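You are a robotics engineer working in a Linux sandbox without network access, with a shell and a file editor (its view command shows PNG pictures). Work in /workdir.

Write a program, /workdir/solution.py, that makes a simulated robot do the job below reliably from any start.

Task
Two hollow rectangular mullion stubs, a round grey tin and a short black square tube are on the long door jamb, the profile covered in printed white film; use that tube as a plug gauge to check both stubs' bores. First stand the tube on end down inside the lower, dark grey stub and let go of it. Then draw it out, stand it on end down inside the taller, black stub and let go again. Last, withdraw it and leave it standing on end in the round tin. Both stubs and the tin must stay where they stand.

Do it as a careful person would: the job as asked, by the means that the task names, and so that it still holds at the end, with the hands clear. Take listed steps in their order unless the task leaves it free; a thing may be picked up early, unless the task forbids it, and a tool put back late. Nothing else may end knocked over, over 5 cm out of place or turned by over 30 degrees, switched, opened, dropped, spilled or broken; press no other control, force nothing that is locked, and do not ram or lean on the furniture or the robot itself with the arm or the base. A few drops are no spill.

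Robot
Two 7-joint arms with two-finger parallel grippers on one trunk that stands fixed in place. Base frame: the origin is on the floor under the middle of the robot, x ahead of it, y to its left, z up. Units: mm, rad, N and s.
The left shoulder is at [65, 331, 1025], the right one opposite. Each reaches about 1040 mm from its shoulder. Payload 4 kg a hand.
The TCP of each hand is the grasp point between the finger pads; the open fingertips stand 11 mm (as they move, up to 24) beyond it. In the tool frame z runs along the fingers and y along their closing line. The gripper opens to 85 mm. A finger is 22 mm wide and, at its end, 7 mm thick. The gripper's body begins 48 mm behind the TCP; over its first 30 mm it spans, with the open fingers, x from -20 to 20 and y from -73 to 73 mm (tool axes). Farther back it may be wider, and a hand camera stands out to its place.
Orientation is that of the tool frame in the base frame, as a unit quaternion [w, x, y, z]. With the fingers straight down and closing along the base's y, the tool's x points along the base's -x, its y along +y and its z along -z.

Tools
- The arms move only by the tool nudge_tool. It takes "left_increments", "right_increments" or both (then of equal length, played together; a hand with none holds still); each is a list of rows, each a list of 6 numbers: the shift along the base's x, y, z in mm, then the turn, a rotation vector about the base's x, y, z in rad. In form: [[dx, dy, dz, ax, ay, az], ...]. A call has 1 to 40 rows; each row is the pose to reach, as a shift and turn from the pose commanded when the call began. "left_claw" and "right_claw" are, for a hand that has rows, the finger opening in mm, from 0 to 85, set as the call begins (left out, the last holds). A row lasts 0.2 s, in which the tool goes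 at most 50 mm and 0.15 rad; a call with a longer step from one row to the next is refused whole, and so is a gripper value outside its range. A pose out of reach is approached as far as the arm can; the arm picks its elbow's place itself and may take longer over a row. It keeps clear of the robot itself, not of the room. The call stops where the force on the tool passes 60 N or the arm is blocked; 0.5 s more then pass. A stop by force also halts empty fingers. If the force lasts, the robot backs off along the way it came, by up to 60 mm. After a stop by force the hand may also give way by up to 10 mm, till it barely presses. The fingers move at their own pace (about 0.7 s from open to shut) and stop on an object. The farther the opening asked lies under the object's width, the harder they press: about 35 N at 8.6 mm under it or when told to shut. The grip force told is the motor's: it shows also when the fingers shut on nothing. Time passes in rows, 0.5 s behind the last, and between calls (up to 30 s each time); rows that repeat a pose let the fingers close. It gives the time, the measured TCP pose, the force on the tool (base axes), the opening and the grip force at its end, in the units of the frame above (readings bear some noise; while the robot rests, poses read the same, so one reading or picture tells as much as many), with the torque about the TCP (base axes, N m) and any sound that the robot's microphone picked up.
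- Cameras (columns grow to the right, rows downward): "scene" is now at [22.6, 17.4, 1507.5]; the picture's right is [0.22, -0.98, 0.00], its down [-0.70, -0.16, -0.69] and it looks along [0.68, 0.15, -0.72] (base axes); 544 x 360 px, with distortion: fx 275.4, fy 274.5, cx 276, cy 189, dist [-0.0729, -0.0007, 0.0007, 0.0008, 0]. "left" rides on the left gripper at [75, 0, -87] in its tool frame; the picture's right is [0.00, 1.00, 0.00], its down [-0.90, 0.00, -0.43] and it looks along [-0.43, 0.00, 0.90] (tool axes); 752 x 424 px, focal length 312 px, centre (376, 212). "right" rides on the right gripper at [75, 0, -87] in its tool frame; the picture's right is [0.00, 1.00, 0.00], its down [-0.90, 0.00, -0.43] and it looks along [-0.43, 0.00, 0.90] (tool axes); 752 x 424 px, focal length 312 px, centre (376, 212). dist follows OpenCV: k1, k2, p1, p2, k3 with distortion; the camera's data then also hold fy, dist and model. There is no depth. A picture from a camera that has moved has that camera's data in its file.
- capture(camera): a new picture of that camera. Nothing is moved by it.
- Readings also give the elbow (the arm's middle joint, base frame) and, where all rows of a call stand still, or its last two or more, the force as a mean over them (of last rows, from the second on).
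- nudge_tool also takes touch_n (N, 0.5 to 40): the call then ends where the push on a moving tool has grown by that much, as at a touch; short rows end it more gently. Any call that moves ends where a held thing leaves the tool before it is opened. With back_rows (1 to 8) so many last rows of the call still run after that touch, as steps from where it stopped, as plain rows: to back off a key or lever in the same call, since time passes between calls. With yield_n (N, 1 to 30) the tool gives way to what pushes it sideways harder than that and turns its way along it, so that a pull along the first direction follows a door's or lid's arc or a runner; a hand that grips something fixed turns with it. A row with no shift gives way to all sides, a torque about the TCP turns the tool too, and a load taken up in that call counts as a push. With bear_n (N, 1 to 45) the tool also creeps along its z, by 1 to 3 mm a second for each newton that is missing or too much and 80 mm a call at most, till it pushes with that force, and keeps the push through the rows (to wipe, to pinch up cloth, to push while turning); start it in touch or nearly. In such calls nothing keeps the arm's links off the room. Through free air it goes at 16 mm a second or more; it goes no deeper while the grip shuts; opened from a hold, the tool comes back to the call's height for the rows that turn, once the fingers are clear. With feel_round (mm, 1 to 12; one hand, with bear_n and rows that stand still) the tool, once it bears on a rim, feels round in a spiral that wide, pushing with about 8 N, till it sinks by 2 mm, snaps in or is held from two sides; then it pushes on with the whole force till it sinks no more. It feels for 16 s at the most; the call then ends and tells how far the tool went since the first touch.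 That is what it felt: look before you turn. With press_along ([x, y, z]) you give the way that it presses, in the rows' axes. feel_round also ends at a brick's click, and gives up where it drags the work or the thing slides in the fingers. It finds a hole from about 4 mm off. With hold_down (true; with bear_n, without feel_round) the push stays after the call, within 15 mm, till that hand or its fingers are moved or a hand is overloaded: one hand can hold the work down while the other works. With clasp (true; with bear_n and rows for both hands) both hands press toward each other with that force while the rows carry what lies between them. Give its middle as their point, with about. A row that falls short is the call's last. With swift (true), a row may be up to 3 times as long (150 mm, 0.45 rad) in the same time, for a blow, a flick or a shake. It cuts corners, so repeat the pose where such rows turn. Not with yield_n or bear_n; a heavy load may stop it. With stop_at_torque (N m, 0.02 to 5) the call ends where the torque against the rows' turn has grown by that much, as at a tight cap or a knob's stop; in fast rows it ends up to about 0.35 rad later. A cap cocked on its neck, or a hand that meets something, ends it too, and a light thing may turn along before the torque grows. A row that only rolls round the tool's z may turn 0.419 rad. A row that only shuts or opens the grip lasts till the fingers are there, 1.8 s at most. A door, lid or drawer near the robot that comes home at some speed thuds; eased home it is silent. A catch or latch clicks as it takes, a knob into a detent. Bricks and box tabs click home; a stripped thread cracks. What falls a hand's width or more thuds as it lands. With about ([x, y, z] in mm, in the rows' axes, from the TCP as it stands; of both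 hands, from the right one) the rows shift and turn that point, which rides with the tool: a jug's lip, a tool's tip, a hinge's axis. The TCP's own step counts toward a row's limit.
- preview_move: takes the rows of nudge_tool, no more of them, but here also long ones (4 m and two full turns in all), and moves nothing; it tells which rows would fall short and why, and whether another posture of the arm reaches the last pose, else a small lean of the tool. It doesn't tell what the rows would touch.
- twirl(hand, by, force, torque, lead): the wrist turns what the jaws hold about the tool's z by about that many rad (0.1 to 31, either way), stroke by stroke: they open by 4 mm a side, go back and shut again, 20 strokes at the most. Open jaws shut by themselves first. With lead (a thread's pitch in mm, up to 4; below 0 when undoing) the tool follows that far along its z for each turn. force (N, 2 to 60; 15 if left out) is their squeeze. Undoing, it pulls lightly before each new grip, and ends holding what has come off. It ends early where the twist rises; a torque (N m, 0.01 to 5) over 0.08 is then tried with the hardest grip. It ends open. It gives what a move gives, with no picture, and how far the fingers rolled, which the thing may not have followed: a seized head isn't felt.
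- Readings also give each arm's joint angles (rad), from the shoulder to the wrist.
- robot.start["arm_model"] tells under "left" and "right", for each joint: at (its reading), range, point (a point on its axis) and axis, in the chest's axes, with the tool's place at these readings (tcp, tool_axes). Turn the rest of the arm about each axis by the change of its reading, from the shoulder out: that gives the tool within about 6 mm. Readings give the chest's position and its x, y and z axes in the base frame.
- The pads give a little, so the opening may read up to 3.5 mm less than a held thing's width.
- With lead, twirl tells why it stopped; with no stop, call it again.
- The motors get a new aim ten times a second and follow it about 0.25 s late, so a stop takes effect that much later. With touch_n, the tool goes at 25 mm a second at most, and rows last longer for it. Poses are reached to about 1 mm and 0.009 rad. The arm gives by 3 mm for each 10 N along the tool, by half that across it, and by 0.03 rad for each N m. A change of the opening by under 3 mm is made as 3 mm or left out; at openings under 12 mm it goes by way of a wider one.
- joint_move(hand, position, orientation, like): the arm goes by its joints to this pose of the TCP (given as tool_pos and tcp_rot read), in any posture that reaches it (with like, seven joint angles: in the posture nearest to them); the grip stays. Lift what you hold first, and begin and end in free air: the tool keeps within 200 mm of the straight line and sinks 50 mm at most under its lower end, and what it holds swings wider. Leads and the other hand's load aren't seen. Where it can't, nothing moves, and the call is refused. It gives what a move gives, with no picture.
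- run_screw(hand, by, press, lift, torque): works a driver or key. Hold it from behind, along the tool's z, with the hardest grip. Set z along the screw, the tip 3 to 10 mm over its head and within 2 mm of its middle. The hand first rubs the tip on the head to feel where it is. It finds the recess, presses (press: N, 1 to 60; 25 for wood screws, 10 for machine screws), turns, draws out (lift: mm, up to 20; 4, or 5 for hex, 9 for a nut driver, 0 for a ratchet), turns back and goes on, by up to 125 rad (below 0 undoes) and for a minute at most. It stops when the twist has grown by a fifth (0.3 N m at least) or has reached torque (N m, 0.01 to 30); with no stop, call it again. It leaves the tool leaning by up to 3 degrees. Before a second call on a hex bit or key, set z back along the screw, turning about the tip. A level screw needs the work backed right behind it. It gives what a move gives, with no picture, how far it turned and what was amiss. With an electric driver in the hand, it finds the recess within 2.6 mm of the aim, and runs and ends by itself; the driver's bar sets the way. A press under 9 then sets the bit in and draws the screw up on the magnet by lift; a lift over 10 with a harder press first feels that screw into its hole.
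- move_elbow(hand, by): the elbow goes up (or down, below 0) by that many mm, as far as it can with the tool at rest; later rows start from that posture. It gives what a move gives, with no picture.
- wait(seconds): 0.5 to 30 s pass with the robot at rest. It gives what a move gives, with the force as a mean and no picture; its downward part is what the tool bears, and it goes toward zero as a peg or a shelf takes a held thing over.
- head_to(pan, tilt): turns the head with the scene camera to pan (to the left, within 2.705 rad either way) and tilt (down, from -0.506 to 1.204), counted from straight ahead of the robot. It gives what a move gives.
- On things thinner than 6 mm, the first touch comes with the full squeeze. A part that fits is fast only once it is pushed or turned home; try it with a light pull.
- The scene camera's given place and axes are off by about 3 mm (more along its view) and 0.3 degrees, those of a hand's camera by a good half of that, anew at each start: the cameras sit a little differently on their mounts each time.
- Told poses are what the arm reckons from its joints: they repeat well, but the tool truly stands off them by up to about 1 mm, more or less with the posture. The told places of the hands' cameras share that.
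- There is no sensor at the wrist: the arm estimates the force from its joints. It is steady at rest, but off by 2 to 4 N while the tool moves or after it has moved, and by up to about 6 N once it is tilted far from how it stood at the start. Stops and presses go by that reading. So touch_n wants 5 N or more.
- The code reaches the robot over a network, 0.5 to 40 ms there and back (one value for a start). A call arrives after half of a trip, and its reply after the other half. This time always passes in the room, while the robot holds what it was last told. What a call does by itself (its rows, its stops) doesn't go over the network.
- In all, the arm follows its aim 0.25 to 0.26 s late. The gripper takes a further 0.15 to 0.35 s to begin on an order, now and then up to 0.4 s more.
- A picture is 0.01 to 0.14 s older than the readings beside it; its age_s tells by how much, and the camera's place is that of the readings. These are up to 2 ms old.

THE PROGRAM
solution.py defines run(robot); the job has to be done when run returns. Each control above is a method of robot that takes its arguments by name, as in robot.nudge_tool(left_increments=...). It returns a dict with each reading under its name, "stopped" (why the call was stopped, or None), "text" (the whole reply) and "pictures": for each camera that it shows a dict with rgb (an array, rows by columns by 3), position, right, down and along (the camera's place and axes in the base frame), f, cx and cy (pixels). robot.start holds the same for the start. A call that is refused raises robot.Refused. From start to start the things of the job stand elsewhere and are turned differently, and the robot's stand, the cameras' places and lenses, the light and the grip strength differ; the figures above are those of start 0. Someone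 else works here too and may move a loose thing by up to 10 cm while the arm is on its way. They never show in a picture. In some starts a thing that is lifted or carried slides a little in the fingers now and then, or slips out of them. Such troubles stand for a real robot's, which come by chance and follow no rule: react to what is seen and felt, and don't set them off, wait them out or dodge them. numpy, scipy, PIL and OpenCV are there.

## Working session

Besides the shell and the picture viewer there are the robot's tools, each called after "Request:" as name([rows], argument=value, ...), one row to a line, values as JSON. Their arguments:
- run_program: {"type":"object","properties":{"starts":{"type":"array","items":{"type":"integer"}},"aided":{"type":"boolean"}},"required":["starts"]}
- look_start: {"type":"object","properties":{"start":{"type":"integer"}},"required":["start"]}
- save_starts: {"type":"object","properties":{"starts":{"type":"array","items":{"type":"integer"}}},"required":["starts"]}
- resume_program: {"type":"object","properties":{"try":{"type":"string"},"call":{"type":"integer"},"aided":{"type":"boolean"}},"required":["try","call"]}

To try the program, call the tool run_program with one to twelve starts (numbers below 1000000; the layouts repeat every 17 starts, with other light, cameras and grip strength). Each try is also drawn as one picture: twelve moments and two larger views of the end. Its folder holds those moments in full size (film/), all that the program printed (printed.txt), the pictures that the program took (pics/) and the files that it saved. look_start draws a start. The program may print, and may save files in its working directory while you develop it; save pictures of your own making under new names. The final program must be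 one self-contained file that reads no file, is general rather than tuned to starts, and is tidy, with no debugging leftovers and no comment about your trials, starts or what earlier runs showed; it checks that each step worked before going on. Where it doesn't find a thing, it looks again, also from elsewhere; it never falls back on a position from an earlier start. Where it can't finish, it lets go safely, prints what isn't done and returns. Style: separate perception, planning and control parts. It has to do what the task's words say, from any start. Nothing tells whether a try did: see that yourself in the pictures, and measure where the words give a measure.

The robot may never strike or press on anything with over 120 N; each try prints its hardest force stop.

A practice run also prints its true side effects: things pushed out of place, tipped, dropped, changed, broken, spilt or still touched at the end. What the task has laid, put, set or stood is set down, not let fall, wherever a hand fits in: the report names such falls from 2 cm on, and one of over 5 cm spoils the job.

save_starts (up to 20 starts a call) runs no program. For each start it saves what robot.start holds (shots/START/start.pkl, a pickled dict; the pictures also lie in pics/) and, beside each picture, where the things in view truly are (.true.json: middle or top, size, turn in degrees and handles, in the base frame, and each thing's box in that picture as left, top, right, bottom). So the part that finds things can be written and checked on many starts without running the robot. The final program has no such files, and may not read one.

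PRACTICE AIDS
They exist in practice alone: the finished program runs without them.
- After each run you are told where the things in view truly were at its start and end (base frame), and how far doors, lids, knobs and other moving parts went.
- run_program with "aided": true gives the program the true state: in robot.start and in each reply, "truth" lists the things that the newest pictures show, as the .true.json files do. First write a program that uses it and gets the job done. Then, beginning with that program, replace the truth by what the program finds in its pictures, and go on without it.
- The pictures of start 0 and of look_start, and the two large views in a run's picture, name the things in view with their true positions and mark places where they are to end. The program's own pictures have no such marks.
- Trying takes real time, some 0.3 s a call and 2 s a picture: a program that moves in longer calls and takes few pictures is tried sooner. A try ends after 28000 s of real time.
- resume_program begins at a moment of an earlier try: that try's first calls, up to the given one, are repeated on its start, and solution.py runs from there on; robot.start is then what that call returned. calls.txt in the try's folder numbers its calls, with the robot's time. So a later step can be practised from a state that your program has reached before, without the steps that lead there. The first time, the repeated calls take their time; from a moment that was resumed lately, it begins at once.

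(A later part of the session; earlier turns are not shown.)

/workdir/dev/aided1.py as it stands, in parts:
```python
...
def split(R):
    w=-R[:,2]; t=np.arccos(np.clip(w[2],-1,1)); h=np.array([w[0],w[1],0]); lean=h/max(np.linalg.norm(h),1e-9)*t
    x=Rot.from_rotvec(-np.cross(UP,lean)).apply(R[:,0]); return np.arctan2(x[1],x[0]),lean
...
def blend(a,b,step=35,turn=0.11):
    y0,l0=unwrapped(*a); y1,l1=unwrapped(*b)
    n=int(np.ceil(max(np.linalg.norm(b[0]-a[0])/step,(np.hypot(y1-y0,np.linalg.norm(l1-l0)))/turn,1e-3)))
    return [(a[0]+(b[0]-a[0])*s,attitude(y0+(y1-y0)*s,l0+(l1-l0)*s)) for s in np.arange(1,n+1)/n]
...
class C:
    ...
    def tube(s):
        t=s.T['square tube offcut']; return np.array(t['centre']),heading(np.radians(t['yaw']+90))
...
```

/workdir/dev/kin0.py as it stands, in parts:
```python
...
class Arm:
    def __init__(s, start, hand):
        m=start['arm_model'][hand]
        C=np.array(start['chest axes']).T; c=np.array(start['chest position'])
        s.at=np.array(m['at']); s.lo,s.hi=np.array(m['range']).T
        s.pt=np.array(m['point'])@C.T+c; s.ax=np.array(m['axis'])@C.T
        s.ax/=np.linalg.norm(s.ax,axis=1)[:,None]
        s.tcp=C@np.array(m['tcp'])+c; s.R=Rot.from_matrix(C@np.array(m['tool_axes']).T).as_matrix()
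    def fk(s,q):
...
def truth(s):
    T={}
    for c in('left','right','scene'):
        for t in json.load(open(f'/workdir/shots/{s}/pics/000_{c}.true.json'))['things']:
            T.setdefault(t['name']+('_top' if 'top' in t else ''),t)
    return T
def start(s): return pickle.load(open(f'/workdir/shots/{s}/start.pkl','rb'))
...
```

View /workdir/runs/003_start1/film.png

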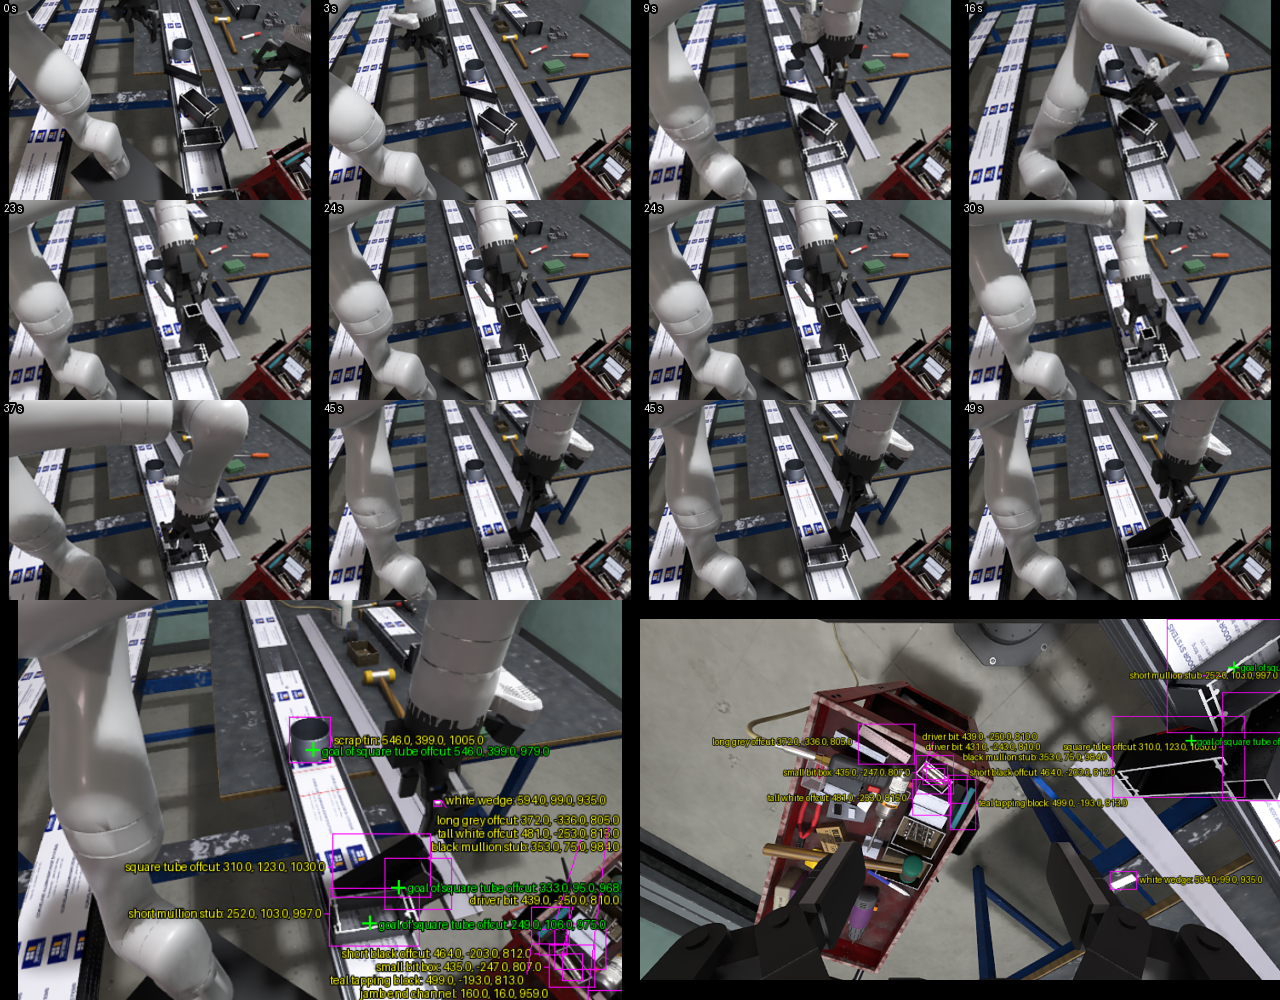

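View /workdir/runs/003_start0/film.png

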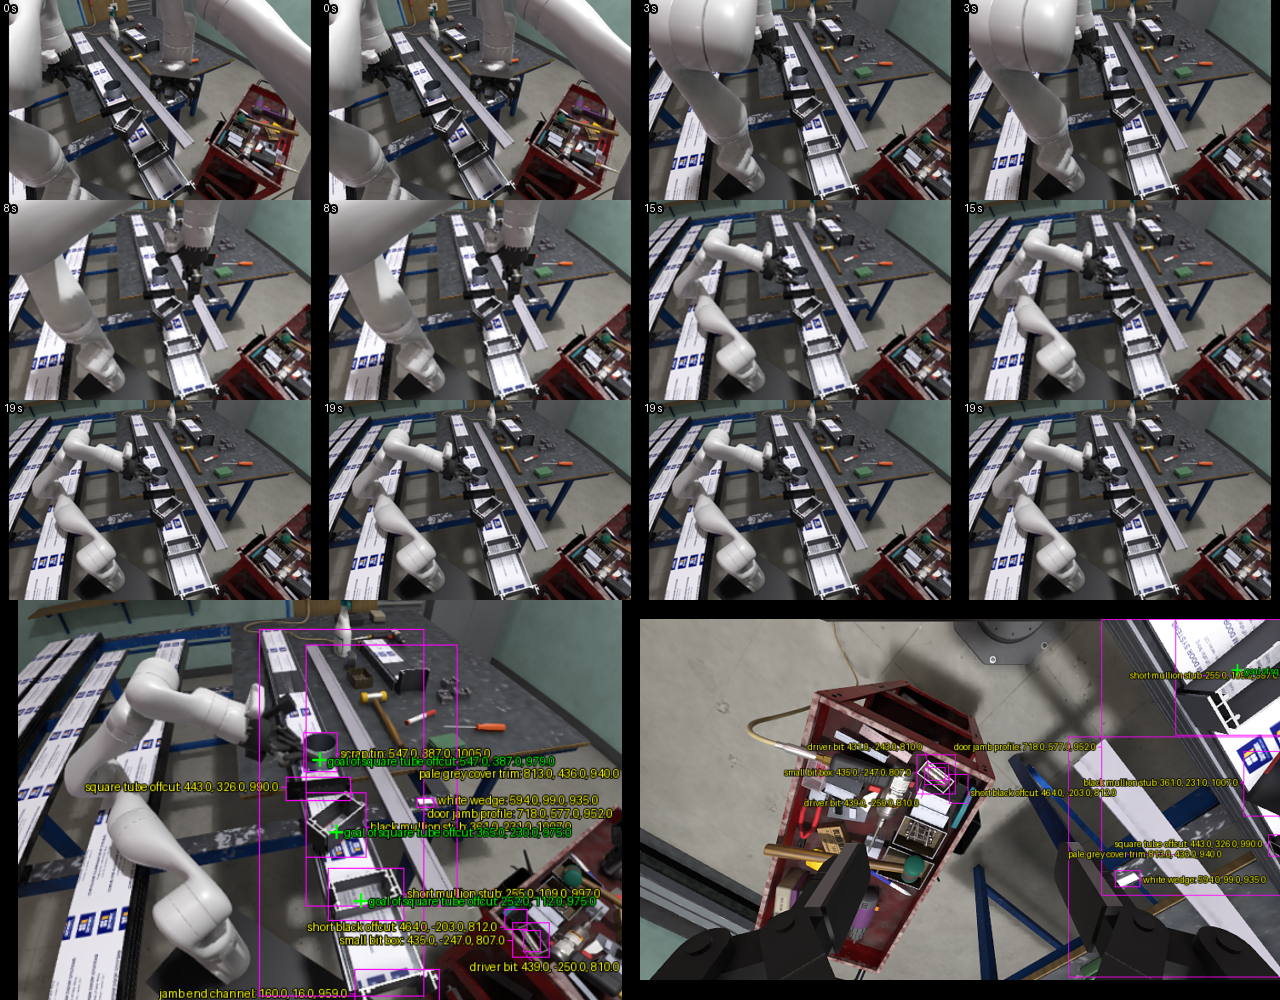

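```bash
cd /workdir && cat > dev/sheet.py <<'E'
import pickle,sys,cv2,numpy as np
def sheet(ims,out,w=2,scale=1):
    ims=[cv2.resize(m,(int(752*scale),int(424*scale)),interpolation=cv2.INTER_AREA) for m in ims]
    while len(ims)%w: ims.append(ims[0]*0)
    cv2.imwrite(out,np.vstack([np.hstack(ims[i:i+w]) for i in range(0,len(ims),w)]))
if __name__=='__main__':
    L=pickle.load(open(sys.argv[1]+'/log.pkl','rb')); tags=sys.argv[2].split(','); ims=[]
    for e in L:
        if e['tag'] in tags and e['cam']=='left':
            m=e['pic']['rgb'][...,::-1].copy(); cv2.putText(m,e['tag'],(5,25),0,0.8,(0,255,255),2); ims.append(m)
    sheet(ims,'/workdir/tmp/s.png')
E
python3 dev/sheet.py runs/003_start2 survey1,survey2,hover,atgrip,lifted,over1,over1b,away1; cp tmp/s.png tmp/s1.png; python3 dev/sheet.py runs/003_start2 top2,attop2,lifted2,over2,over3,end
python3 - <<'E'
import pickle
for s in (1,2):
  for e in pickle.load(open(f'/workdir/runs/003_start{s}/log.pkl','rb')):
    print(s,e['tag'],e['truth']['black mullion stub']['centre'],e['truth']['black mullion stub']['yaw'],end=' | ')
E
```

```text
1 start [336.0, 180.0, 1007.0] -100.0 | 1 survey1 [336.0, 180.0, 1007.0] -100.0 | 1 survey2 [336.0, 180.0, 1007.0] -100.0 | 1 hover [336.0, 180.0, 1007.0] -100.0 | 1 atgrip [336.0, 180.0, 1007.0] -100.0 | 1 lifted [336.0, 180.0, 1007.0] -100.0 | 1 over1 [352.0, 77.0, 986.0] -45.0 | 1 over1 [352.0, 77.0, 986.0] -45.0 | 1 over1b [352.0, 77.0, 986.0] -45.0 | 1 in1 [352.0, 77.0, 986.0] -45.0 | 1 free1 [352.0, 77.0, 986.0] -45.0 | 1 away1 [352.0, 77.0, 986.0] -45.0 | 1 top2 [352.0, 77.0, 986.0] -45.0 | 1 attop2 [352.0, 77.0, 986.0] -45.0 | 1 lifted2 [352.0, 77.0, 986.0] -45.0 | 1 over2 [352.0, 77.0, 986.0] -45.0 | 1 over2 [352.0, 77.0, 986.0] -45.0 | 2 start [356.0, 230.0, 1007.0] 117.0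 | 2 survey1 [356.0, 230.0, 1007.0] 117.0 | 2 survey2 [356.0, 230.0, 1007.0] 117.0 | 2 hover [356.0, 230.0, 1007.0] 117.0 | 2 atgrip [356.0, 230.0, 1007.0] 117.0 | 2 lifted [356.0, 230.0, 1007.0] 117.0 | 2 over1 [329.0, 219.0, 1007.0] 87.0 | 2 over1 [329.0, 219.0, 1007.0] 87.0 | 2 over1b [329.0, 219.0, 1007.0] 87.0 | 2 in1 [329.0, 219.0, 1007.0] 87.0 | 2 free1 [329.0, 219.0, 1007.0] 87.0 | 2 away1 [329.0, 219.0, 1007.0] 87.0 | 2 top2 [329.0, 219.0, 1007.0] 87.0 | 2 attop2 [329.0, 219.0, 1007.0] 87.0 | 2 lifted2 [329.0, 219.0, 1007.0] 87.0 | 2 over2 [329.0, 219.0, 1007.0] 87.0 | 2 over2 [329.0, 219.0, 1007.0] 87.0 | 2 top3 [329.0, 219.0, 1007.0] 87.0 | 2 attop3 [329.0, 219.0, 1007.0] 87.0 | 2 lifted3 [329.0, 219.0, 1007.0] 87.0 | 2 over3 [329.0, 219.0, 1007.0] 87.0 | 2 over3 [329.0, 219.0, 1007.0] 87.0 | 2 end [329.0, 219.0, 1007.0] 87.0 | 2 end [329.0, 219.0, 1007.0] 87.0 | 
```

View /workdir/tmp/s1.png

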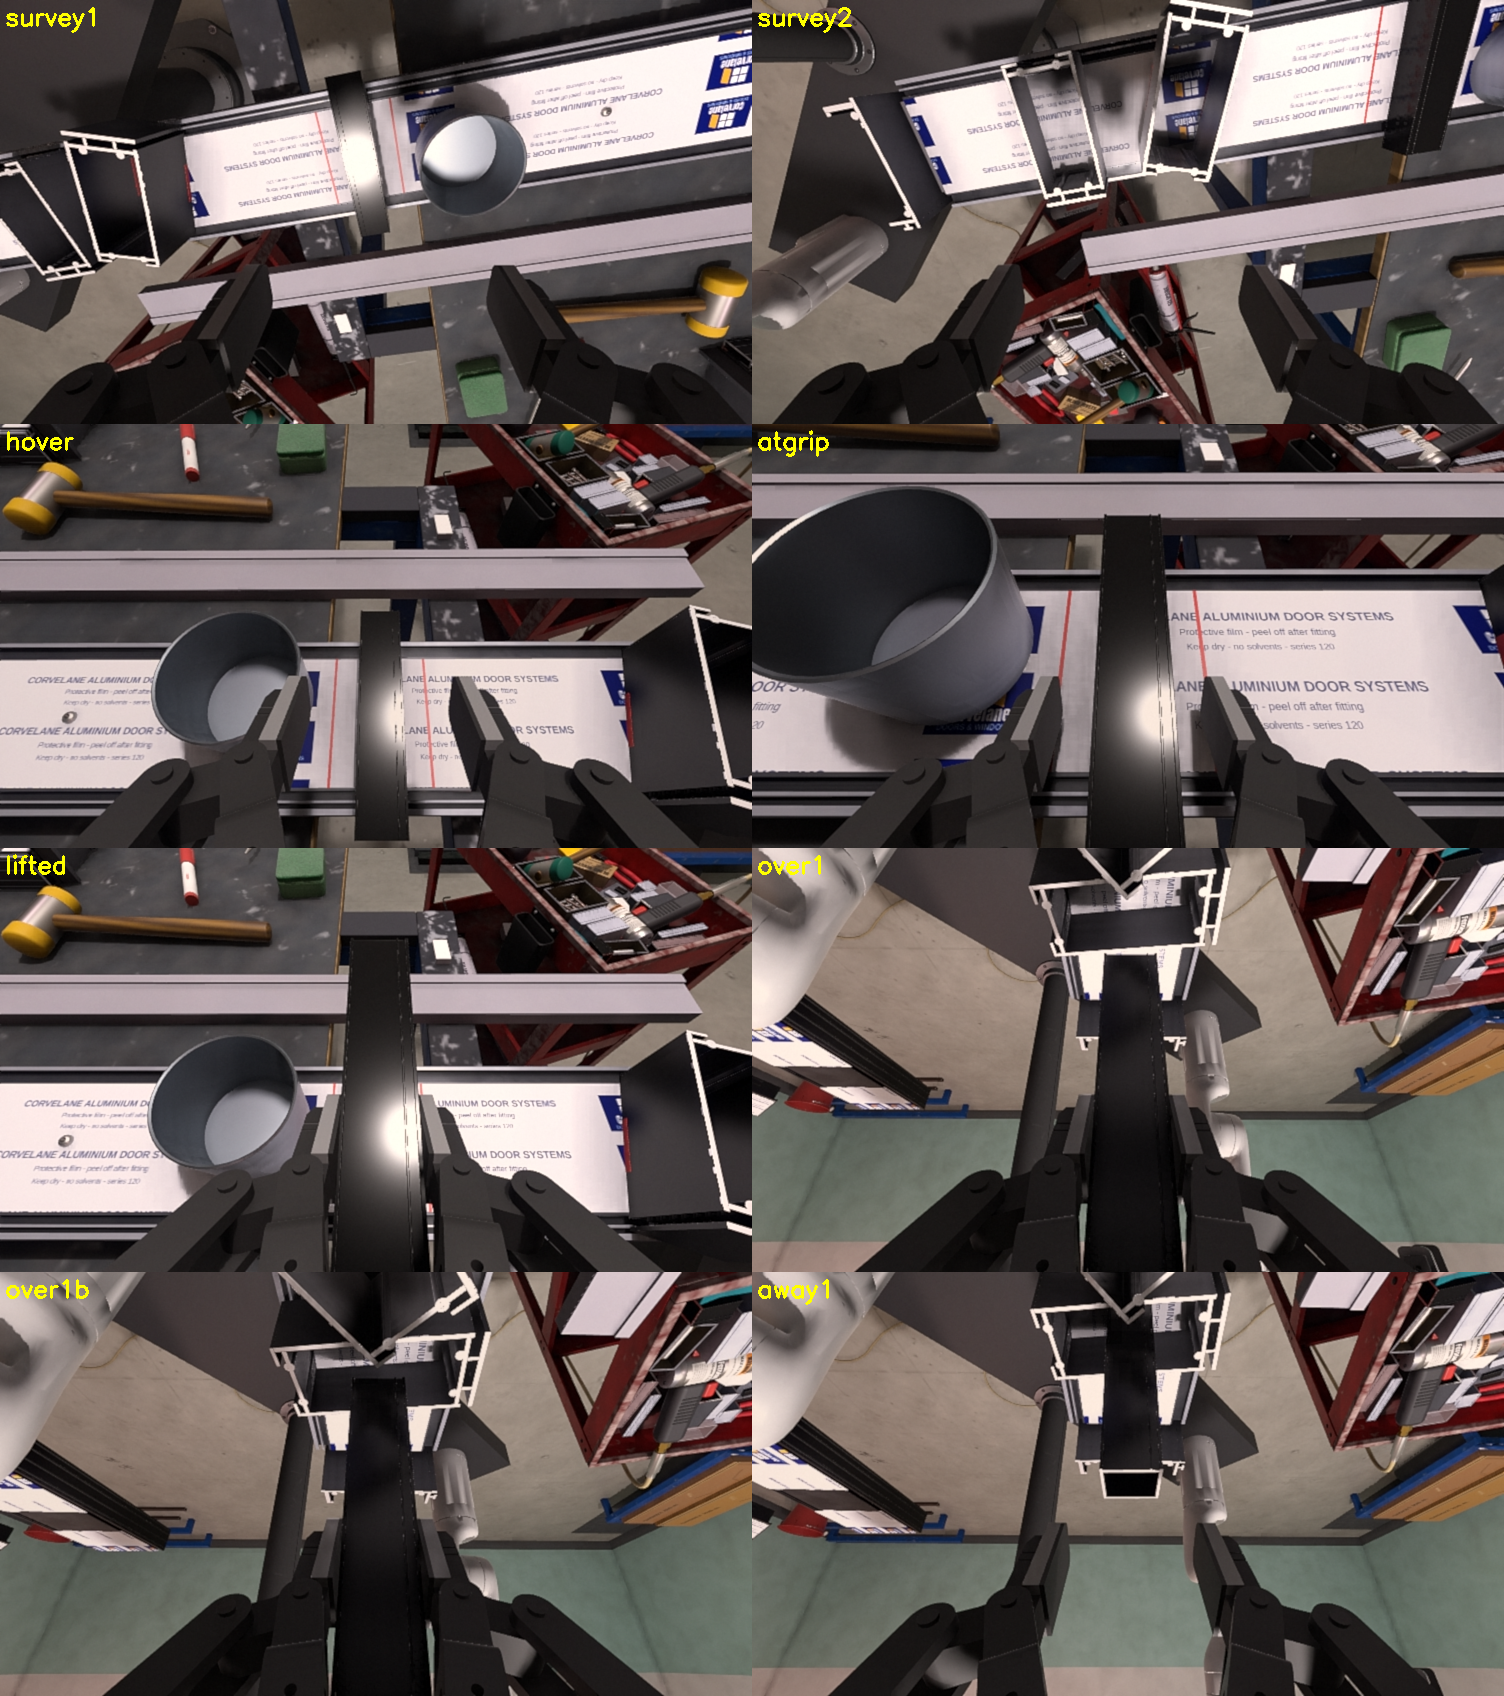

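View /workdir/tmp/s.png

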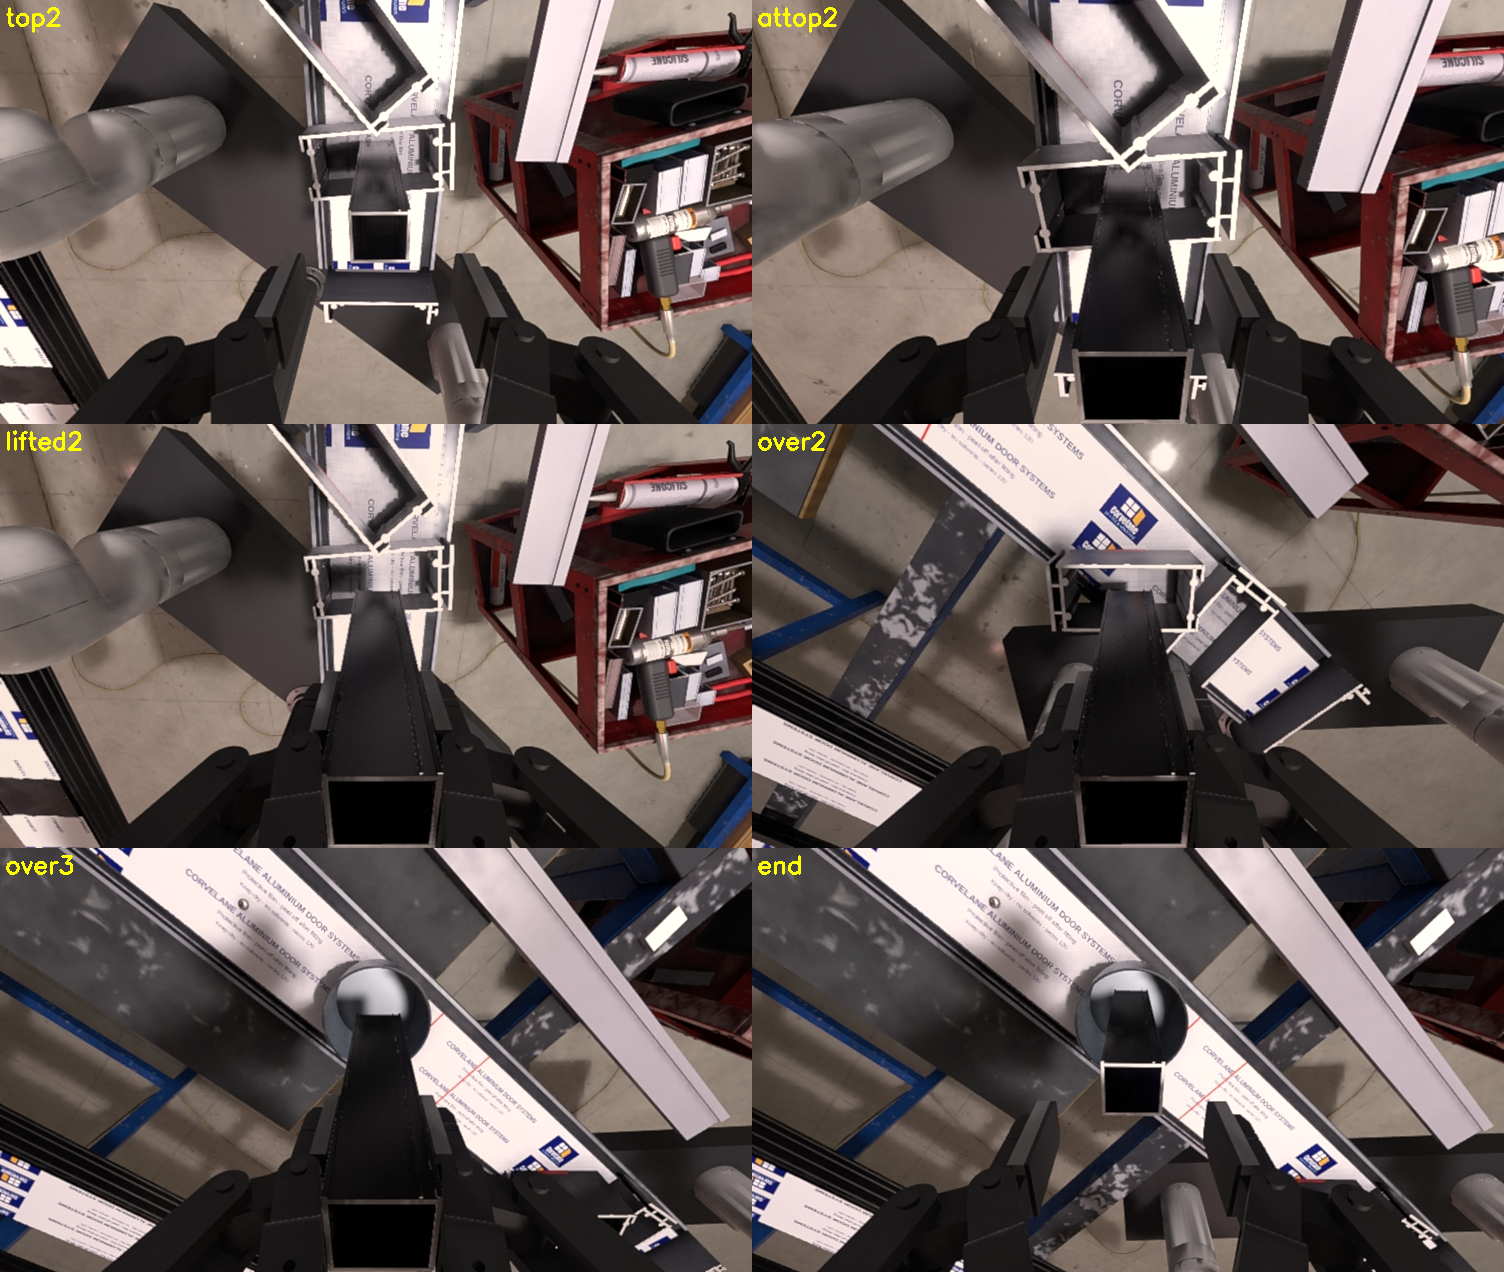

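```bash
cd /workdir/dev && cat > drift.py <<'E'
import pickle,numpy as np,kin0,aided1 as A
from scipy.spatial.transform import Rotation as Rot
np.set_printoptions(suppress=True,precision=2,linewidth=200)
def track(arm,q,path,W=np.ones(7)):
    q=np.array(q,float)[None]; out=[]
    for p,Rt in path:
        for k in range(4):
            x,R,P,Ax=arm.fk(q)
            e=np.hstack([(p-x)/300,Rot.from_matrix(Rt@R.transpose(0,2,1)).as_rotvec()])[0]
            J=np.concatenate([np.cross(Ax,x[:,None]-P)/300,Ax],2).transpose(0,2,1)[0]
            q=q+W*(J.T@np.linalg.solve((J*W)@J.T+1e-3*np.eye(6),e))
        out.append(q[0])
    return np.array(out)
def pose(st):
    q=st['left_tcp_rot']; return np.array(st['left_tool_pos']),Rot.from_quat(q[1:]+q[:1]).as_matrix()
if __name__=='__main__':
  for s in(0,1,2):
    arm=kin0.Arm(kin0.start(s),'left'); L=[e for e in pickle.load(open(f'../runs/003_start{s}/log.pkl','rb')) ]
    for a,b in zip(L,L[1:]):
        qa,qb=np.array(a['state']['left_joint angles']),np.array(b['state']['left_joint angles'])
        if np.abs(qa-qb).max()<0.5: continue
        q=track(arm,qa,A.blend(pose(a['state']),pose(b['state']),10,0.03))[-1]
        print(s,a['tag'],b['tag'],qa,'->',qb,'sim',q)
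E
python3 drift.py
```

```text
0 start survey1 [ 1.29  0.23  1.92  1.49 -0.23  1.72 -2.54] -> [ 0.41  0.49  1.09  0.94 -0.47  1.92 -1.73] sim [ 0.42  0.5   1.11  0.93 -0.48  1.93 -1.72]
0 survey1 survey2 [ 0.41  0.49  1.09  0.94 -0.47  1.92 -1.73] -> [ 1.52  0.08  1.11  1.36 -0.07  1.75 -2.61] sim [ 1.51  0.07  1.09  1.36 -0.06  1.75 -2.62]
0 survey2 hover [ 1.52  0.08  1.11  1.36 -0.07  1.75 -2.61] -> [ 1.79 -1.51  0.61  2.1   1.04  1.36 -0.14] sim [ 1.8  -1.52  0.6   2.1   1.05  1.37 -0.15]
1 start survey1 [-0.47 -0.03 -0.15  1.49 -0.01  1.68 -2.82] -> [-0.26  0.41 -0.3   0.89  0.12  1.86 -2.15] sim [-0.28  0.42 -0.33  0.89  0.14  1.86 -2.17]
1 survey1 survey2 [-0.26  0.41 -0.3   0.89  0.12  1.86 -2.15] -> [ 0.12  0.08 -0.46  1.32  0.04  1.74 -2.75] sim [ 0.08  0.08 -0.5   1.32  0.04  1.74 -2.75]
1 survey2 hover [ 0.12  0.08 -0.46  1.32  0.04  1.74 -2.75] -> [ 0.38  0.55 -0.35  1.28  0.67  1.96 -2.44] sim [ 0.33  0.56 -0.44  1.28  0.7   1.99 -2.47]
1 lifted over1 [ 0.39  0.54 -0.33  1.29  0.67  1.95 -2.44] -> [-0.36  0.14 -0.58  1.56 -0.61  1.86 -1.09] sim [-0.38  0.14 -0.59  1.56 -0.61  1.86 -1.09]
1 away1 top2 [-0.38  0.14 -0.6   1.56 -0.61  1.86 -1.1 ] -> [-0.09 -0.04 -0.86  1.48 -0.04  1.69 -1.58] sim [-0.11 -0.04 -0.87  1.48 -0.04  1.69 -1.58]
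1 lifted2 over2 [-0.07 -0.05 -0.84  1.45 -0.04  1.72 -1.58] -> [-0.08  0.22 -1.02  1.28  0.18  1.74 -0.11] sim [-0.06  0.21 -0.99  1.29  0.17  1.74 -0.1 ]
2 start survey1 [-0.43 -0.06 -0.01  1.36  0.    1.84 -2.72] -> [-0.21  0.41 -0.18  0.89  0.08  1.86 -2.12] sim [-0.22  0.41 -0.21  0.88  0.09  1.86 -2.13]
2 survey1 survey2 [-0.21  0.41 -0.18  0.89  0.08  1.86 -2.12] -> [ 0.2   0.07 -0.37  1.33  0.03  1.74 -2.74] sim [ 0.17  0.07 -0.4   1.33  0.03  1.74 -2.75]
2 survey2 hover [ 0.2   0.07 -0.37  1.33  0.03  1.74 -2.74] -> [-0.36  0.2   0.5   1.96 -1.1   1.35  2.11] sim [-0.3   0.2   0.57  1.96 -1.1   1.36  2.11]
2 lifted over1 [-0.38  0.19  0.48  1.97 -1.1   1.35  2.11] -> [ 0.2   0.12  0.08  1.5  -0.51  1.89 -0.98] sim [ 0.21  0.12  0.1   1.5  -0.51  1.89 -0.98]
2 away1 top2 [ 0.19  0.11  0.08  1.51 -0.51  1.89 -0.99] -> [ 0.49 -0.05 -0.21  1.5  -0.01  1.68 -1.5 ] sim [ 0.49 -0.05 -0.21  1.51 -0.01  1.68 -1.5 ]
2 lifted2 over2 [ 0.48 -0.04 -0.22  1.46 -0.01  1.73 -1.51] -> [ 0.36 -0.04 -0.03  1.46  0.    1.72 -0.35] sim [ 0.37 -0.04 -0.03  1.47  0.    1.72 -0.35]
2 lifted3 over3 [ 0.35 -0.04 -0.05  1.46  0.    1.72 -0.34] -> [-0.13  0.6   0.18  0.58 -0.12  1.96  0.28] sim [-0.12  0.6   0.19  0.58 -0.12  1.96  0.29]
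```

```bash
cd /workdir/dev && cat > p0_head.py <<'E'
"""Checks two mullion stubs with a square tube as plug gauge, then stands the tube in a tin.

Parts: geometry, perception (edge models fitted to hand camera pictures), planning (grasps and
paths, tried on a model of the arm), control (guarded moves) and the job itself.
Units are mm, rad and N; places are in the base frame unless said otherwise.
"""
import itertools
from dataclasses import dataclass

import cv2
import numpy as np
from scipy.spatial.transform import Rotation

# ======================================================================================
# The parts, and geometry
# ======================================================================================

UP = np.array([0.0, 0.0, 1.0])
JAMB_TOP = 975.0
TUBE_SIDE, TUBE_LENGTH = 30.0, 150.0


@dataclass(frozen=True)
class Vessel:
    """Something the tube is stood in. Its pose is that of the middle of its bore, on the jamb."""
    name: str
    height: float
    floor: float
    outer: tuple    # half sizes, or the radius alone
    inner: tuple

    @property
    def round(self):
        return len(self.outer) == 1


GREY_STUB = Vessel("grey stub", 45.0, 0.0, (62.0, 27.0), (47.0, 24.0))
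BLACK_STUB = Vessel("black stub", 65.0, 0.0, (62.0, 27.0), (47.0, 24.0))
TIN = Vessel("tin", 60.0, 4.0, (42.0,), (40.0,))
VESSELS = (GREY_STUB, BLACK_STUB, TIN)


def pose_of(position, rotation=np.eye(3)):
    pose = np.eye(4)
    pose[:3, :3], pose[:3, 3] = rotation, position
    return pose


def turn(vector):
    return Rotation.from_rotvec(vector).as_matrix()


def heading(angle):
    return np.array([np.cos(angle), np.sin(angle), 0.0])


def yaw_of(pose):
    return np.arctan2(pose[1, 0], pose[0, 0])


def wrap(angle):
    return (angle + np.pi) % (2 * np.pi) - np.pi


def raised(pose, by):
    return pose_of(pose[:3, 3] + by * UP, pose[:3, :3])


def placed(pose, points):
    return points @ pose[:3, :3].T + pose[:3, 3]


def gap(a, b):
    """Distance and angle between two poses."""
    cosine = (np.trace(a[:3, :3].T @ b[:3, :3]) - 1) / 2
    return np.linalg.norm(a[:3, 3] - b[:3, 3]), np.arccos(np.clip(cosine, -1, 1))


def attitude(yaw, lean=np.zeros(3)):
    """Fingers down, camera toward yaw; then the wrist leans toward `lean` by that vector's length."""
    return turn(np.cross(UP, lean)) @ turn(yaw * UP) @ np.diag([1.0, -1.0, -1.0])


def yaw_and_lean(rotation):
    """The inverse of attitude()."""
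    level = -rotation[:, 2] * [1, 1, 0]
    lean = level * np.arccos(np.clip(-rotation[2, 2], -1, 1)) / max(np.linalg.norm(level), 1e-9)
    return yaw_of(turn(-np.cross(UP, lean)) @ rotation), lean


def block(x, y, z, step=np.inf):
    """A grid of points that fills a box; its corners if no step is given."""
    sides = [np.linspace(a, b, max(2, int(np.ceil(abs(b - a) / step)) + 1)) for a, b in (x, y, z)]
    return np.array(list(itertools.product(*sides)))


def hand_boxes(opening):
    """The fingers, their links and the palm, as boxes in the tool frame."""
    pad = opening / 2
    tip = np.sqrt(57.5 ** 2 - (pad - 5.5) ** 2) - 33
    half = [((-11, 11), (pad, pad + 7), (tip - 18, tip)),
            ((-11, 11), (pad, pad + 14), (tip - 38, tip - 18)),
            ((-14, 14), (pad, pad + 31), (tip - 60, tip - 40)),
            ((-20, 20), (0, 72), (-80, -48))]
    return half + [(x, (-y[1], -y[0]), z) for x, y, z in half]


def hand_points(opening):
    wrist, camera = ((-42, 42), (-42, 42), (-200, -80)), ((40, 98), (-48, 48), (-115, -72))
    return np.vstack([block(*box, step=10) for box in hand_boxes(opening)]
                     + [block(*wrist, step=21), block(*camera, step=16)])


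TUBE_CORNERS = block(*[(-size / 2, size / 2) for size in (TUBE_SIDE, TUBE_SIDE, TUBE_LENGTH)])


def outside_by(half_sizes, points):
    """How far points in a vessel's frame lie outside a section of it, along each of its axes."""
    if len(half_sizes) == 1:
        return np.linalg.norm(points[:, :2], axis=1, keepdims=True) - half_sizes
    return np.abs(points[:, :2]) - half_sizes


def clearance(points, vessels):
    """The least distance of the points from the vessels, taken as solid."""
    least = np.inf
    for vessel, pose in vessels.items():
        local = placed(np.linalg.inv(pose), points)
        out = np.column_stack([outside_by(vessel.outer, local), local[:, 2] - vessel.height])
        least = min(least, (np.linalg.norm(np.maximum(out, 0), axis=1) + np.minimum(out.max(1), 0)).min())
    return least


E
cat > p2_plan.py <<'E'
# ======================================================================================
# Planning
# ======================================================================================

CARRY_LEVEL = JAMB_TOP + max(vessel.height for vessel in VESSELS) + 25   # nothing travels lower
READY_LEVEL = JAMB_TOP + 200    # of the TCP, where the arm changes posture


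class ArmModel:
    """The arm's kinematics, for many postures at once."""

    def __init__(self, start, hand):
        model = start["arm_model"][hand]
        chest = pose_of(start["chest position"], np.array(start["chest axes"]).T)
        axes = np.array(model["axis"]) @ chest[:3, :3].T
        self.axes = axes / np.linalg.norm(axes, axis=1, keepdims=True)
        self.points = placed(chest, np.array(model["point"]))
        self.tool = chest @ pose_of(model["tcp"], np.array(model["tool_axes"]).T)
        self.at = np.array(model["at"])
        self.low, self.high = np.array(model["range"]).T
        self.trunk, self.shoulder = chest[:3, 3], self.points[1]
        self.hand_length = np.linalg.norm(self.tool[:3, 3] - self.points[5])

    def forward(self, joints):
        """Tool poses, and a point and the axis of each joint."""
        moved = np.tile(np.eye(4), (len(joints), 1, 1))
        points, axes = [], []
        for point, axis, angle in zip(self.points, self.axes, (joints - self.at).T):
            points.append(moved[:, :3, :3] @ point + moved[:, :3, 3])
            axes.append(moved[:, :3, :3] @ axis)
            step = np.tile(np.eye(4), (len(joints), 1, 1))
            step[:, :3, :3] = turn(angle[:, None] * axis)
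            step[:, :3, 3] = point - step[:, :3, :3] @ point
            moved = moved @ step
        return moved @ self.tool, np.stack(points, 1), np.stack(axes, 1)

    def reach(self, joints, goals, rounds=3):
        """Goes to the goals by the least joint motion, as the arm does; also gives the misses."""
        for left in range(rounds, -1, -1):
            tool, points, axes = self.forward(joints)
            twist = Rotation.from_matrix(goals[:, :3, :3] @ tool[:, :3, :3].transpose(0, 2, 1)).as_rotvec()
            error = np.hstack([(goals[:, :3, 3] - tool[:, :3, 3]) / 300, twist])
            if not left:
                return joints, points, np.linalg.norm(error, axis=1)
            rates = np.concatenate([np.cross(axes, tool[:, None, :3, 3] - points) / 300, axes], 2)
            damped = rates.transpose(0, 2, 1) @ rates + 1e-3 * np.eye(6)
            joints = joints + np.clip((rates @ np.linalg.solve(damped, error[..., None]))[..., 0], -0.5, 0.5)

    def bearing(self, pose):
        """The direction in which the wrist stands from the shoulder."""
        x, y, _ = pose[:3, 3] - self.hand_length * pose[:3, 2] - self.shoulder
        return np.arctan2(y, x)

    def unwound(self, pose):
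        """Yaw and lean of a tool pose, the yaw counted within the last joint's single turn."""
        yaw, lean = yaw_and_lean(pose[:3, :3])
        bearing = self.bearing(pose)
        return bearing + wrap(yaw - bearing), lean

    def elbow_up(self, poses):
        """Postures with the elbow on top, for poses with the fingers about straight down."""
        seeds = [[-self.bearing(pose), 0.2, 0, 1.3, 0, 1.7, self.bearing(pose) - self.unwound(pose)[0]]
                 for pose in poses]
        return self.reach(np.array(seeds), np.array(poses), rounds=12)[0]

    def room(self, joints, paths):
        """For each path, the least room (rad) to a joint's end, a stretched arm or a low elbow."""
        least = np.full(len(paths), np.inf)
        for goals in np.swapaxes(paths, 0, 1):
            joints, points, miss = self.reach(joints, goals)
            elbow, wrist = points[:, 3], points[:, 5]
            least = np.min([least, (joints - self.low).min(1), (self.high - joints).min(1),
                            joints[:, 3] - 0.25, np.abs(joints[:, 5]) - 0.25,
                            (elbow[:, 2] - CARRY_LEVEL - 130) / 300,
                            (np.linalg.norm((wrist - self.trunk)[:, :2], axis=1) - 220) / 200,
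                            np.where(miss > 0.02, -1.0, 1.0)], axis=0)
        return least

    def between(self, first, last, steps):
        """Poses that lead from first to last, changing place, yaw and lean evenly."""
        (yaw0, lean0), (yaw1, lean1) = self.unwound(first), self.unwound(last)
        share = np.arange(1, steps + 1)[:, None] / steps
        poses = np.tile(np.eye(4), (steps, 1, 1))
        poses[:, :3, 3] = first[:3, 3] + share * (last[:3, 3] - first[:3, 3])
        poses[:, :3, :3] = (turn(np.cross(UP, lean0 + share * (lean1 - lean0)))
                            @ turn((yaw0 + share * (yaw1 - yaw0)) * UP) @ attitude(0.0))
        return list(poses)

    def steps(self, first, last, shift, angle):
        """How many steps of at most that shift and angle lead from first to last."""
        (yaw0, lean0), (yaw1, lean1) = self.unwound(first), self.unwound(last)
        swept = abs(yaw1 - yaw0) + np.linalg.norm(lean1 - lean0)
        return max(1, int(np.ceil(max(gap(first, last)[0] / shift, swept / angle))))


@dataclass
class Transfer:
    """One way to take the tube and stand it in a vessel."""
    tube: np.ndarray        # the tube's pose, z toward the end that goes up, x toward the hand
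    grip: np.ndarray        # the tool's pose in the tube's frame
    opening: float
    twist: float            # the tube's yaw in the vessel's frame, once it stands there
    cost: float

    @property
    def grasp(self):
        return self.tube @ self.grip


def standing_pose(vessel, vessel_pose, twist):
    return vessel_pose @ pose_of((vessel.floor + TUBE_LENGTH / 2) * UP, turn(twist * UP))


def at_level(pose, points, level):
    """The pose moved up or down till the lowest of the points, in its frame, is at that level."""
    return raised(pose, level - placed(pose, points)[:, 2].min())


def load_points(grip):
    """The corners of the held tube and of the fingers, in the tool frame."""
    fingers = [block(*box) for box in hand_boxes(TUBE_SIDE)]
    return np.vstack([placed(np.linalg.inv(grip), TUBE_CORNERS)] + fingers)


FINGERTIPS = block((-11, 11), (-45, 45), (0, 24))


def hover_pose(grasp, tube):
    """Above a grasp, with the fingertips over the vessels and over the tube."""
    return at_level(grasp, FINGERTIPS, max(CARRY_LEVEL, placed(tube, TUBE_CORNERS)[:, 2].max() + 18))


def ready_pose(arm, hover):
    """Fingers straight down, where the last joint already stands as it must for the hover pose."""
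    spot = hover[:3, 3] - arm.shoulder
    spot *= np.clip(np.hypot(*spot[:2]), 330, 480) / np.hypot(*spot[:2])
    ready = pose_of([*(arm.shoulder + spot)[:2], max(READY_LEVEL, hover[2, 3])], attitude(0.0))
    bearing = arm.bearing(ready)
    ready[:3, :3] = attitude(bearing + np.clip(arm.unwound(hover)[0] - bearing, -2.7, 2.7))
    return ready


def carry_path(arm, first, last, grip, steps):
    """From above first to above last, with all that is carried at the carrying level."""
    points = load_points(grip)
    first, last = (at_level(pose, points, CARRY_LEVEL) for pose in (first, last))
    return [first] + [at_level(pose, points, CARRY_LEVEL) for pose in arm.between(first, last, steps)]


def grips(tube):
    """Ways to hold the tube with the camera looking down one face: tube pose, grip and a cost."""
    for flip, quarter in itertools.product((0, np.pi), range(4)):
        pose = tube @ pose_of(np.zeros(3), turn([flip, 0, 0]) @ turn(quarter * np.pi / 2 * UP))
        if pose[2, 0] > 0.85:       # lying, this face up: the fingertips stay over what it lies on
            for lean, along in itertools.product(np.radians([35, 45, 55, 65, 75]), (5, 20, 35, 50)):
                out = 4 + 24 * np.sin(lean) + 11 * np.cos(lean) - TUBE_SIDE / 2
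                cost = abs(along - 30) / 60 + abs(lean - 0.8) * 1.5
                yield pose, pose_of([out, 0, along], attitude(0.0, lean * heading(0.0))), cost
        elif pose[2, 2] > 0.5:      # standing, this end up
            for lean in np.radians([0, 12, 24, 36]):
                yield pose, pose_of([5 * np.sin(lean), 0, 42], attitude(0.0, lean * heading(0.0))), lean


def plan_transfers(arm, tube, vessel, vessels):
    """The ways to get the tube into the vessel that hand and arm have room for, best first."""
    twists = np.arange(12) * np.pi / 6 if vessel.round else np.arange(4) * np.pi / 2
    hands = {opening: hand_points(opening) for opening in (58.0, 46.0)}
    transfers, paths = [], []
    for pose, grip, cost in grips(tube):
        grasp = pose @ grip
        free = {opening: clearance(placed(grasp, points), vessels) for opening, points in hands.items()}
        opening = 58.0 if free[58.0] > min(10, free[46.0] - 2) else 46.0
        if free[opening] < 3:
            continue
        hover = hover_pose(grasp, pose)
        ready = ready_pose(arm, hover)
        approach = [ready] + arm.between(ready, hover, 5) + [grasp]
        for twist in twists:
            goal = standing_pose(vessel, vessels[vessel], twist) @ grip
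            free_there = clearance(placed(goal, hands[58.0]), vessels)
            if free_there < 6:
                continue
            swing = abs(arm.unwound(goal)[0] - arm.unwound(grasp)[0])
            # The tube can shift in the fingers along its x only, so that is best laid along the bore.
            across = 0 if vessel.round else abs(np.sin(twist))
            total = (cost + 0.15 * swing + 0.3 * across + 0.5 * (opening < 50)
                     - min(free[opening], 18) / 6 - min(free_there, 22) / 10)
            transfers.append(Transfer(pose, grip, opening, twist, total))
            paths.append(approach + carry_path(arm, grasp, goal, grip, 14) + [goal])
    if not transfers:
        return []
    paths = np.array(paths)
    rooms = arm.room(arm.elbow_up(paths[:, 0]), paths)
    for transfer, room in zip(transfers, rooms):
        transfer.cost -= 8 * min(room, 0.15) + 3 * min(room, 0.3)
        transfer.room = room
    return sorted((t for t, room in zip(transfers, rooms) if room > 0), key=lambda t: t.cost)


E
cat > tplan.py <<'E'
import kin0,time,sys
exec(open('p0_head.py').read()+open('p2_plan.py').read())
np.set_printoptions(suppress=True,precision=2,linewidth=200)
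def true_vessels(T):
    V={}
    for v,n in((GREY_STUB,'short mullion stub'),(BLACK_STUB,'black mullion stub')):
        V[v]=pose_of([*T[n+' bore_top']['top'][:2],975],turn(np.radians(T[n]['yaw'])*UP))
    V[TIN]=pose_of([*T['scrap tin']['centre'][:2],975]); return V
def true_tube(T):
    t=T['square tube offcut']; R=turn(np.radians(t['yaw'])*UP)@turn([np.radians(t['tilt']),0,0])
    return pose_of(t['centre'],R@turn([-np.pi/2,0,0]))
def desc(t,V,v):
    g=standing_pose(v,V[v],t.twist)@t.grip
    return f"pickyaw {np.degrees(yaw_and_lean(t.grasp[:3,:3])[0]):5.0f} phi {np.degrees(np.linalg.norm(yaw_and_lean(t.grip[:3,:3])[1])):3.0f} along {t.grip[2,3]:2.0f} w {t.opening:.0f} placeyaw {np.degrees(yaw_and_lean(g[:3,:3])[0]):5.0f} room {t.room:.2f} free {clearance(placed(t.grasp,hand_points(t.opening)),V):.0f}"
if __name__=='__main__':
  for s in range(17):
    arm=ArmModel(kin0.start(s),'left'); T=kin0.truth(s); V=true_vessels(T); tube=true_tube(T); t0=time.time(); o=[]
    for v in VESSELS:
        P=plan_transfers(arm,tube,v,V)
        if not P: o.append('NONE'); break
        o.append(f'{len(P):3d} '+desc(P[0],V,v)); tube=standing_pose(v,V[v],P[0].twist)
    print(f'{s:2d}',' | '.join(o),round(time.time()-t0,1))
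E
python3 tplan.py
```

```text
 0   9 pickyaw   -50 phi  45 along 35 w 58 placeyaw    46 room 0.18 free 42 |  33 pickyaw   -44 phi   0 along 42 w 58 placeyaw   -13 room 0.28 free 53 | 107 pickyaw  -103 phi  12 along 42 w 58 placeyaw  -120 room 0.29 free 31 0.8
 1  22 pickyaw   101 phi  45 along 50 w 58 placeyaw   136 room 0.14 free 13 |  36 pickyaw    46 phi   0 along 42 w 58 placeyaw    80 room 0.28 free 47 | 117 pickyaw    80 phi  12 along 42 w 58 placeyaw   150 room 0.35 free 31 0.9
 2  15 pickyaw   -45 phi  35 along 35 w 58 placeyaw   136 room 0.29 free 19 |  43 pickyaw   -44 phi   0 along 42 w 58 placeyaw   -63 room 0.32 free 47 | 108 pickyaw   117 phi  12 along 42 w 58 placeyaw   150 room 0.34 free 31 0.8
 3 NONE 0.3
 4   5 pickyaw    95 phi  35 along  5 w 58 placeyaw    46 room 0.07 free 15 |  27 pickyaw  -134 phi   0 along 42 w 58 placeyaw  -123 room 0.18 free 53 |  85 pickyaw  -123 phi  12 along 42 w 58 placeyaw  -120 room 0.30 free 31 0.8
 5  10 pickyaw   -70 phi  45 along 35 w 58 placeyaw    46 room 0.20 free 24 |  30 pickyaw    46 phi   0 along 42 w 58 placeyaw    16 room 0.32 free 53 |  93 pickyaw  -164 phi  12 along 42 w 58 placeyaw  -150 room 0.32 free 31 0.9
 6   9 pickyaw   -45 phi  45 along 35 w 58 placeyaw    46 room 0.22 free 56 |  34 pickyaw   -44 phi   0 along 42 w 58 placeyaw   -45 room 0.32 free 53 |  59 pickyaw   135 phi  12 along 42 w 58 placeyaw   150 room 0.30 free 31 1.1
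 7   4 pickyaw    -3 phi  55 along 50 w 58 placeyaw   136 room 0.07 free 36 |  42 pickyaw   -44 phi   0 along 42 w 58 placeyaw   -38 room 0.32 free 46 |  60 pickyaw  -128 phi  12 along 42 w 58 placeyaw  -120 room 0.28 free 31 1.1
 8  19 pickyaw   -45 phi  45 along 35 w 58 placeyaw   136 room 0.19 free 22 |  38 pickyaw  -134 phi   0 along 42 w 58 placeyaw  -156 room 0.29 free 53 |  45 pickyaw  -156 phi  12 along 42 w 58 placeyaw  -150 room 0.26 free 31 1.1
 9  13 pickyaw   -45 phi  45 along 50 w 58 placeyaw   136 room 0.22 free 22 |  47 pickyaw    46 phi   0 along 42 w 58 placeyaw    11 room 0.29 free 53 |  49 pickyaw   101 phi  24 along 42 w 58 placeyaw   150 room 0.32 free 30 0.9
10  15 pickyaw    37 phi  45 along 20 w 58 placeyaw   136 room 0.14 free 18 |  41 pickyaw  -134 phi   0 along 42 w 58 placeyaw  -170 room 0.30 free 53 |  46 pickyaw  -170 phi  24 along 42 w 58 placeyaw  -120 room 0.33 free 30 0.9
11 NONE 0.3
12  10 pickyaw   -46 phi  45 along 35 w 58 placeyaw    46 room 0.24 free 40 |  33 pickyaw  -134 phi   0 along 42 w 58 placeyaw  -138 room 0.18 free 53 | 110 pickyaw  -138 phi  12 along 42 w 58 placeyaw  -150 room 0.31 free 31 1.2
13 NONE 0.2
14   7 pickyaw    47 phi  45 along 20 w 58 placeyaw   136 room 0.14 free 5 |  41 pickyaw   -44 phi   0 along 42 w 58 placeyaw   -45 room 0.31 free 53 |  47 pickyaw   135 phi  12 along 42 w 58 placeyaw   150 room 0.24 free 31 0.9
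15   2 pickyaw    -0 phi  55 along 50 w 58 placeyaw   136 room 0.04 free 24 |  43 pickyaw   -44 phi   0 along 42 w 58 placeyaw   -56 room 0.32 free 53 |  54 pickyaw  -146 phi  12 along 42 w 58 placeyaw  -120 room 0.31 free 31 1.0
16   7 pickyaw  -118 phi  45 along 20 w 58 placeyaw    46 room 0.13 free 12 |  33 pickyaw    46 phi   0 along 42 w 58 placeyaw    30 room 0.18 free 53 | 104 pickyaw  -150 phi  12 along 42 w 58 placeyaw  -150 room 0.29 free 31 1.3
```

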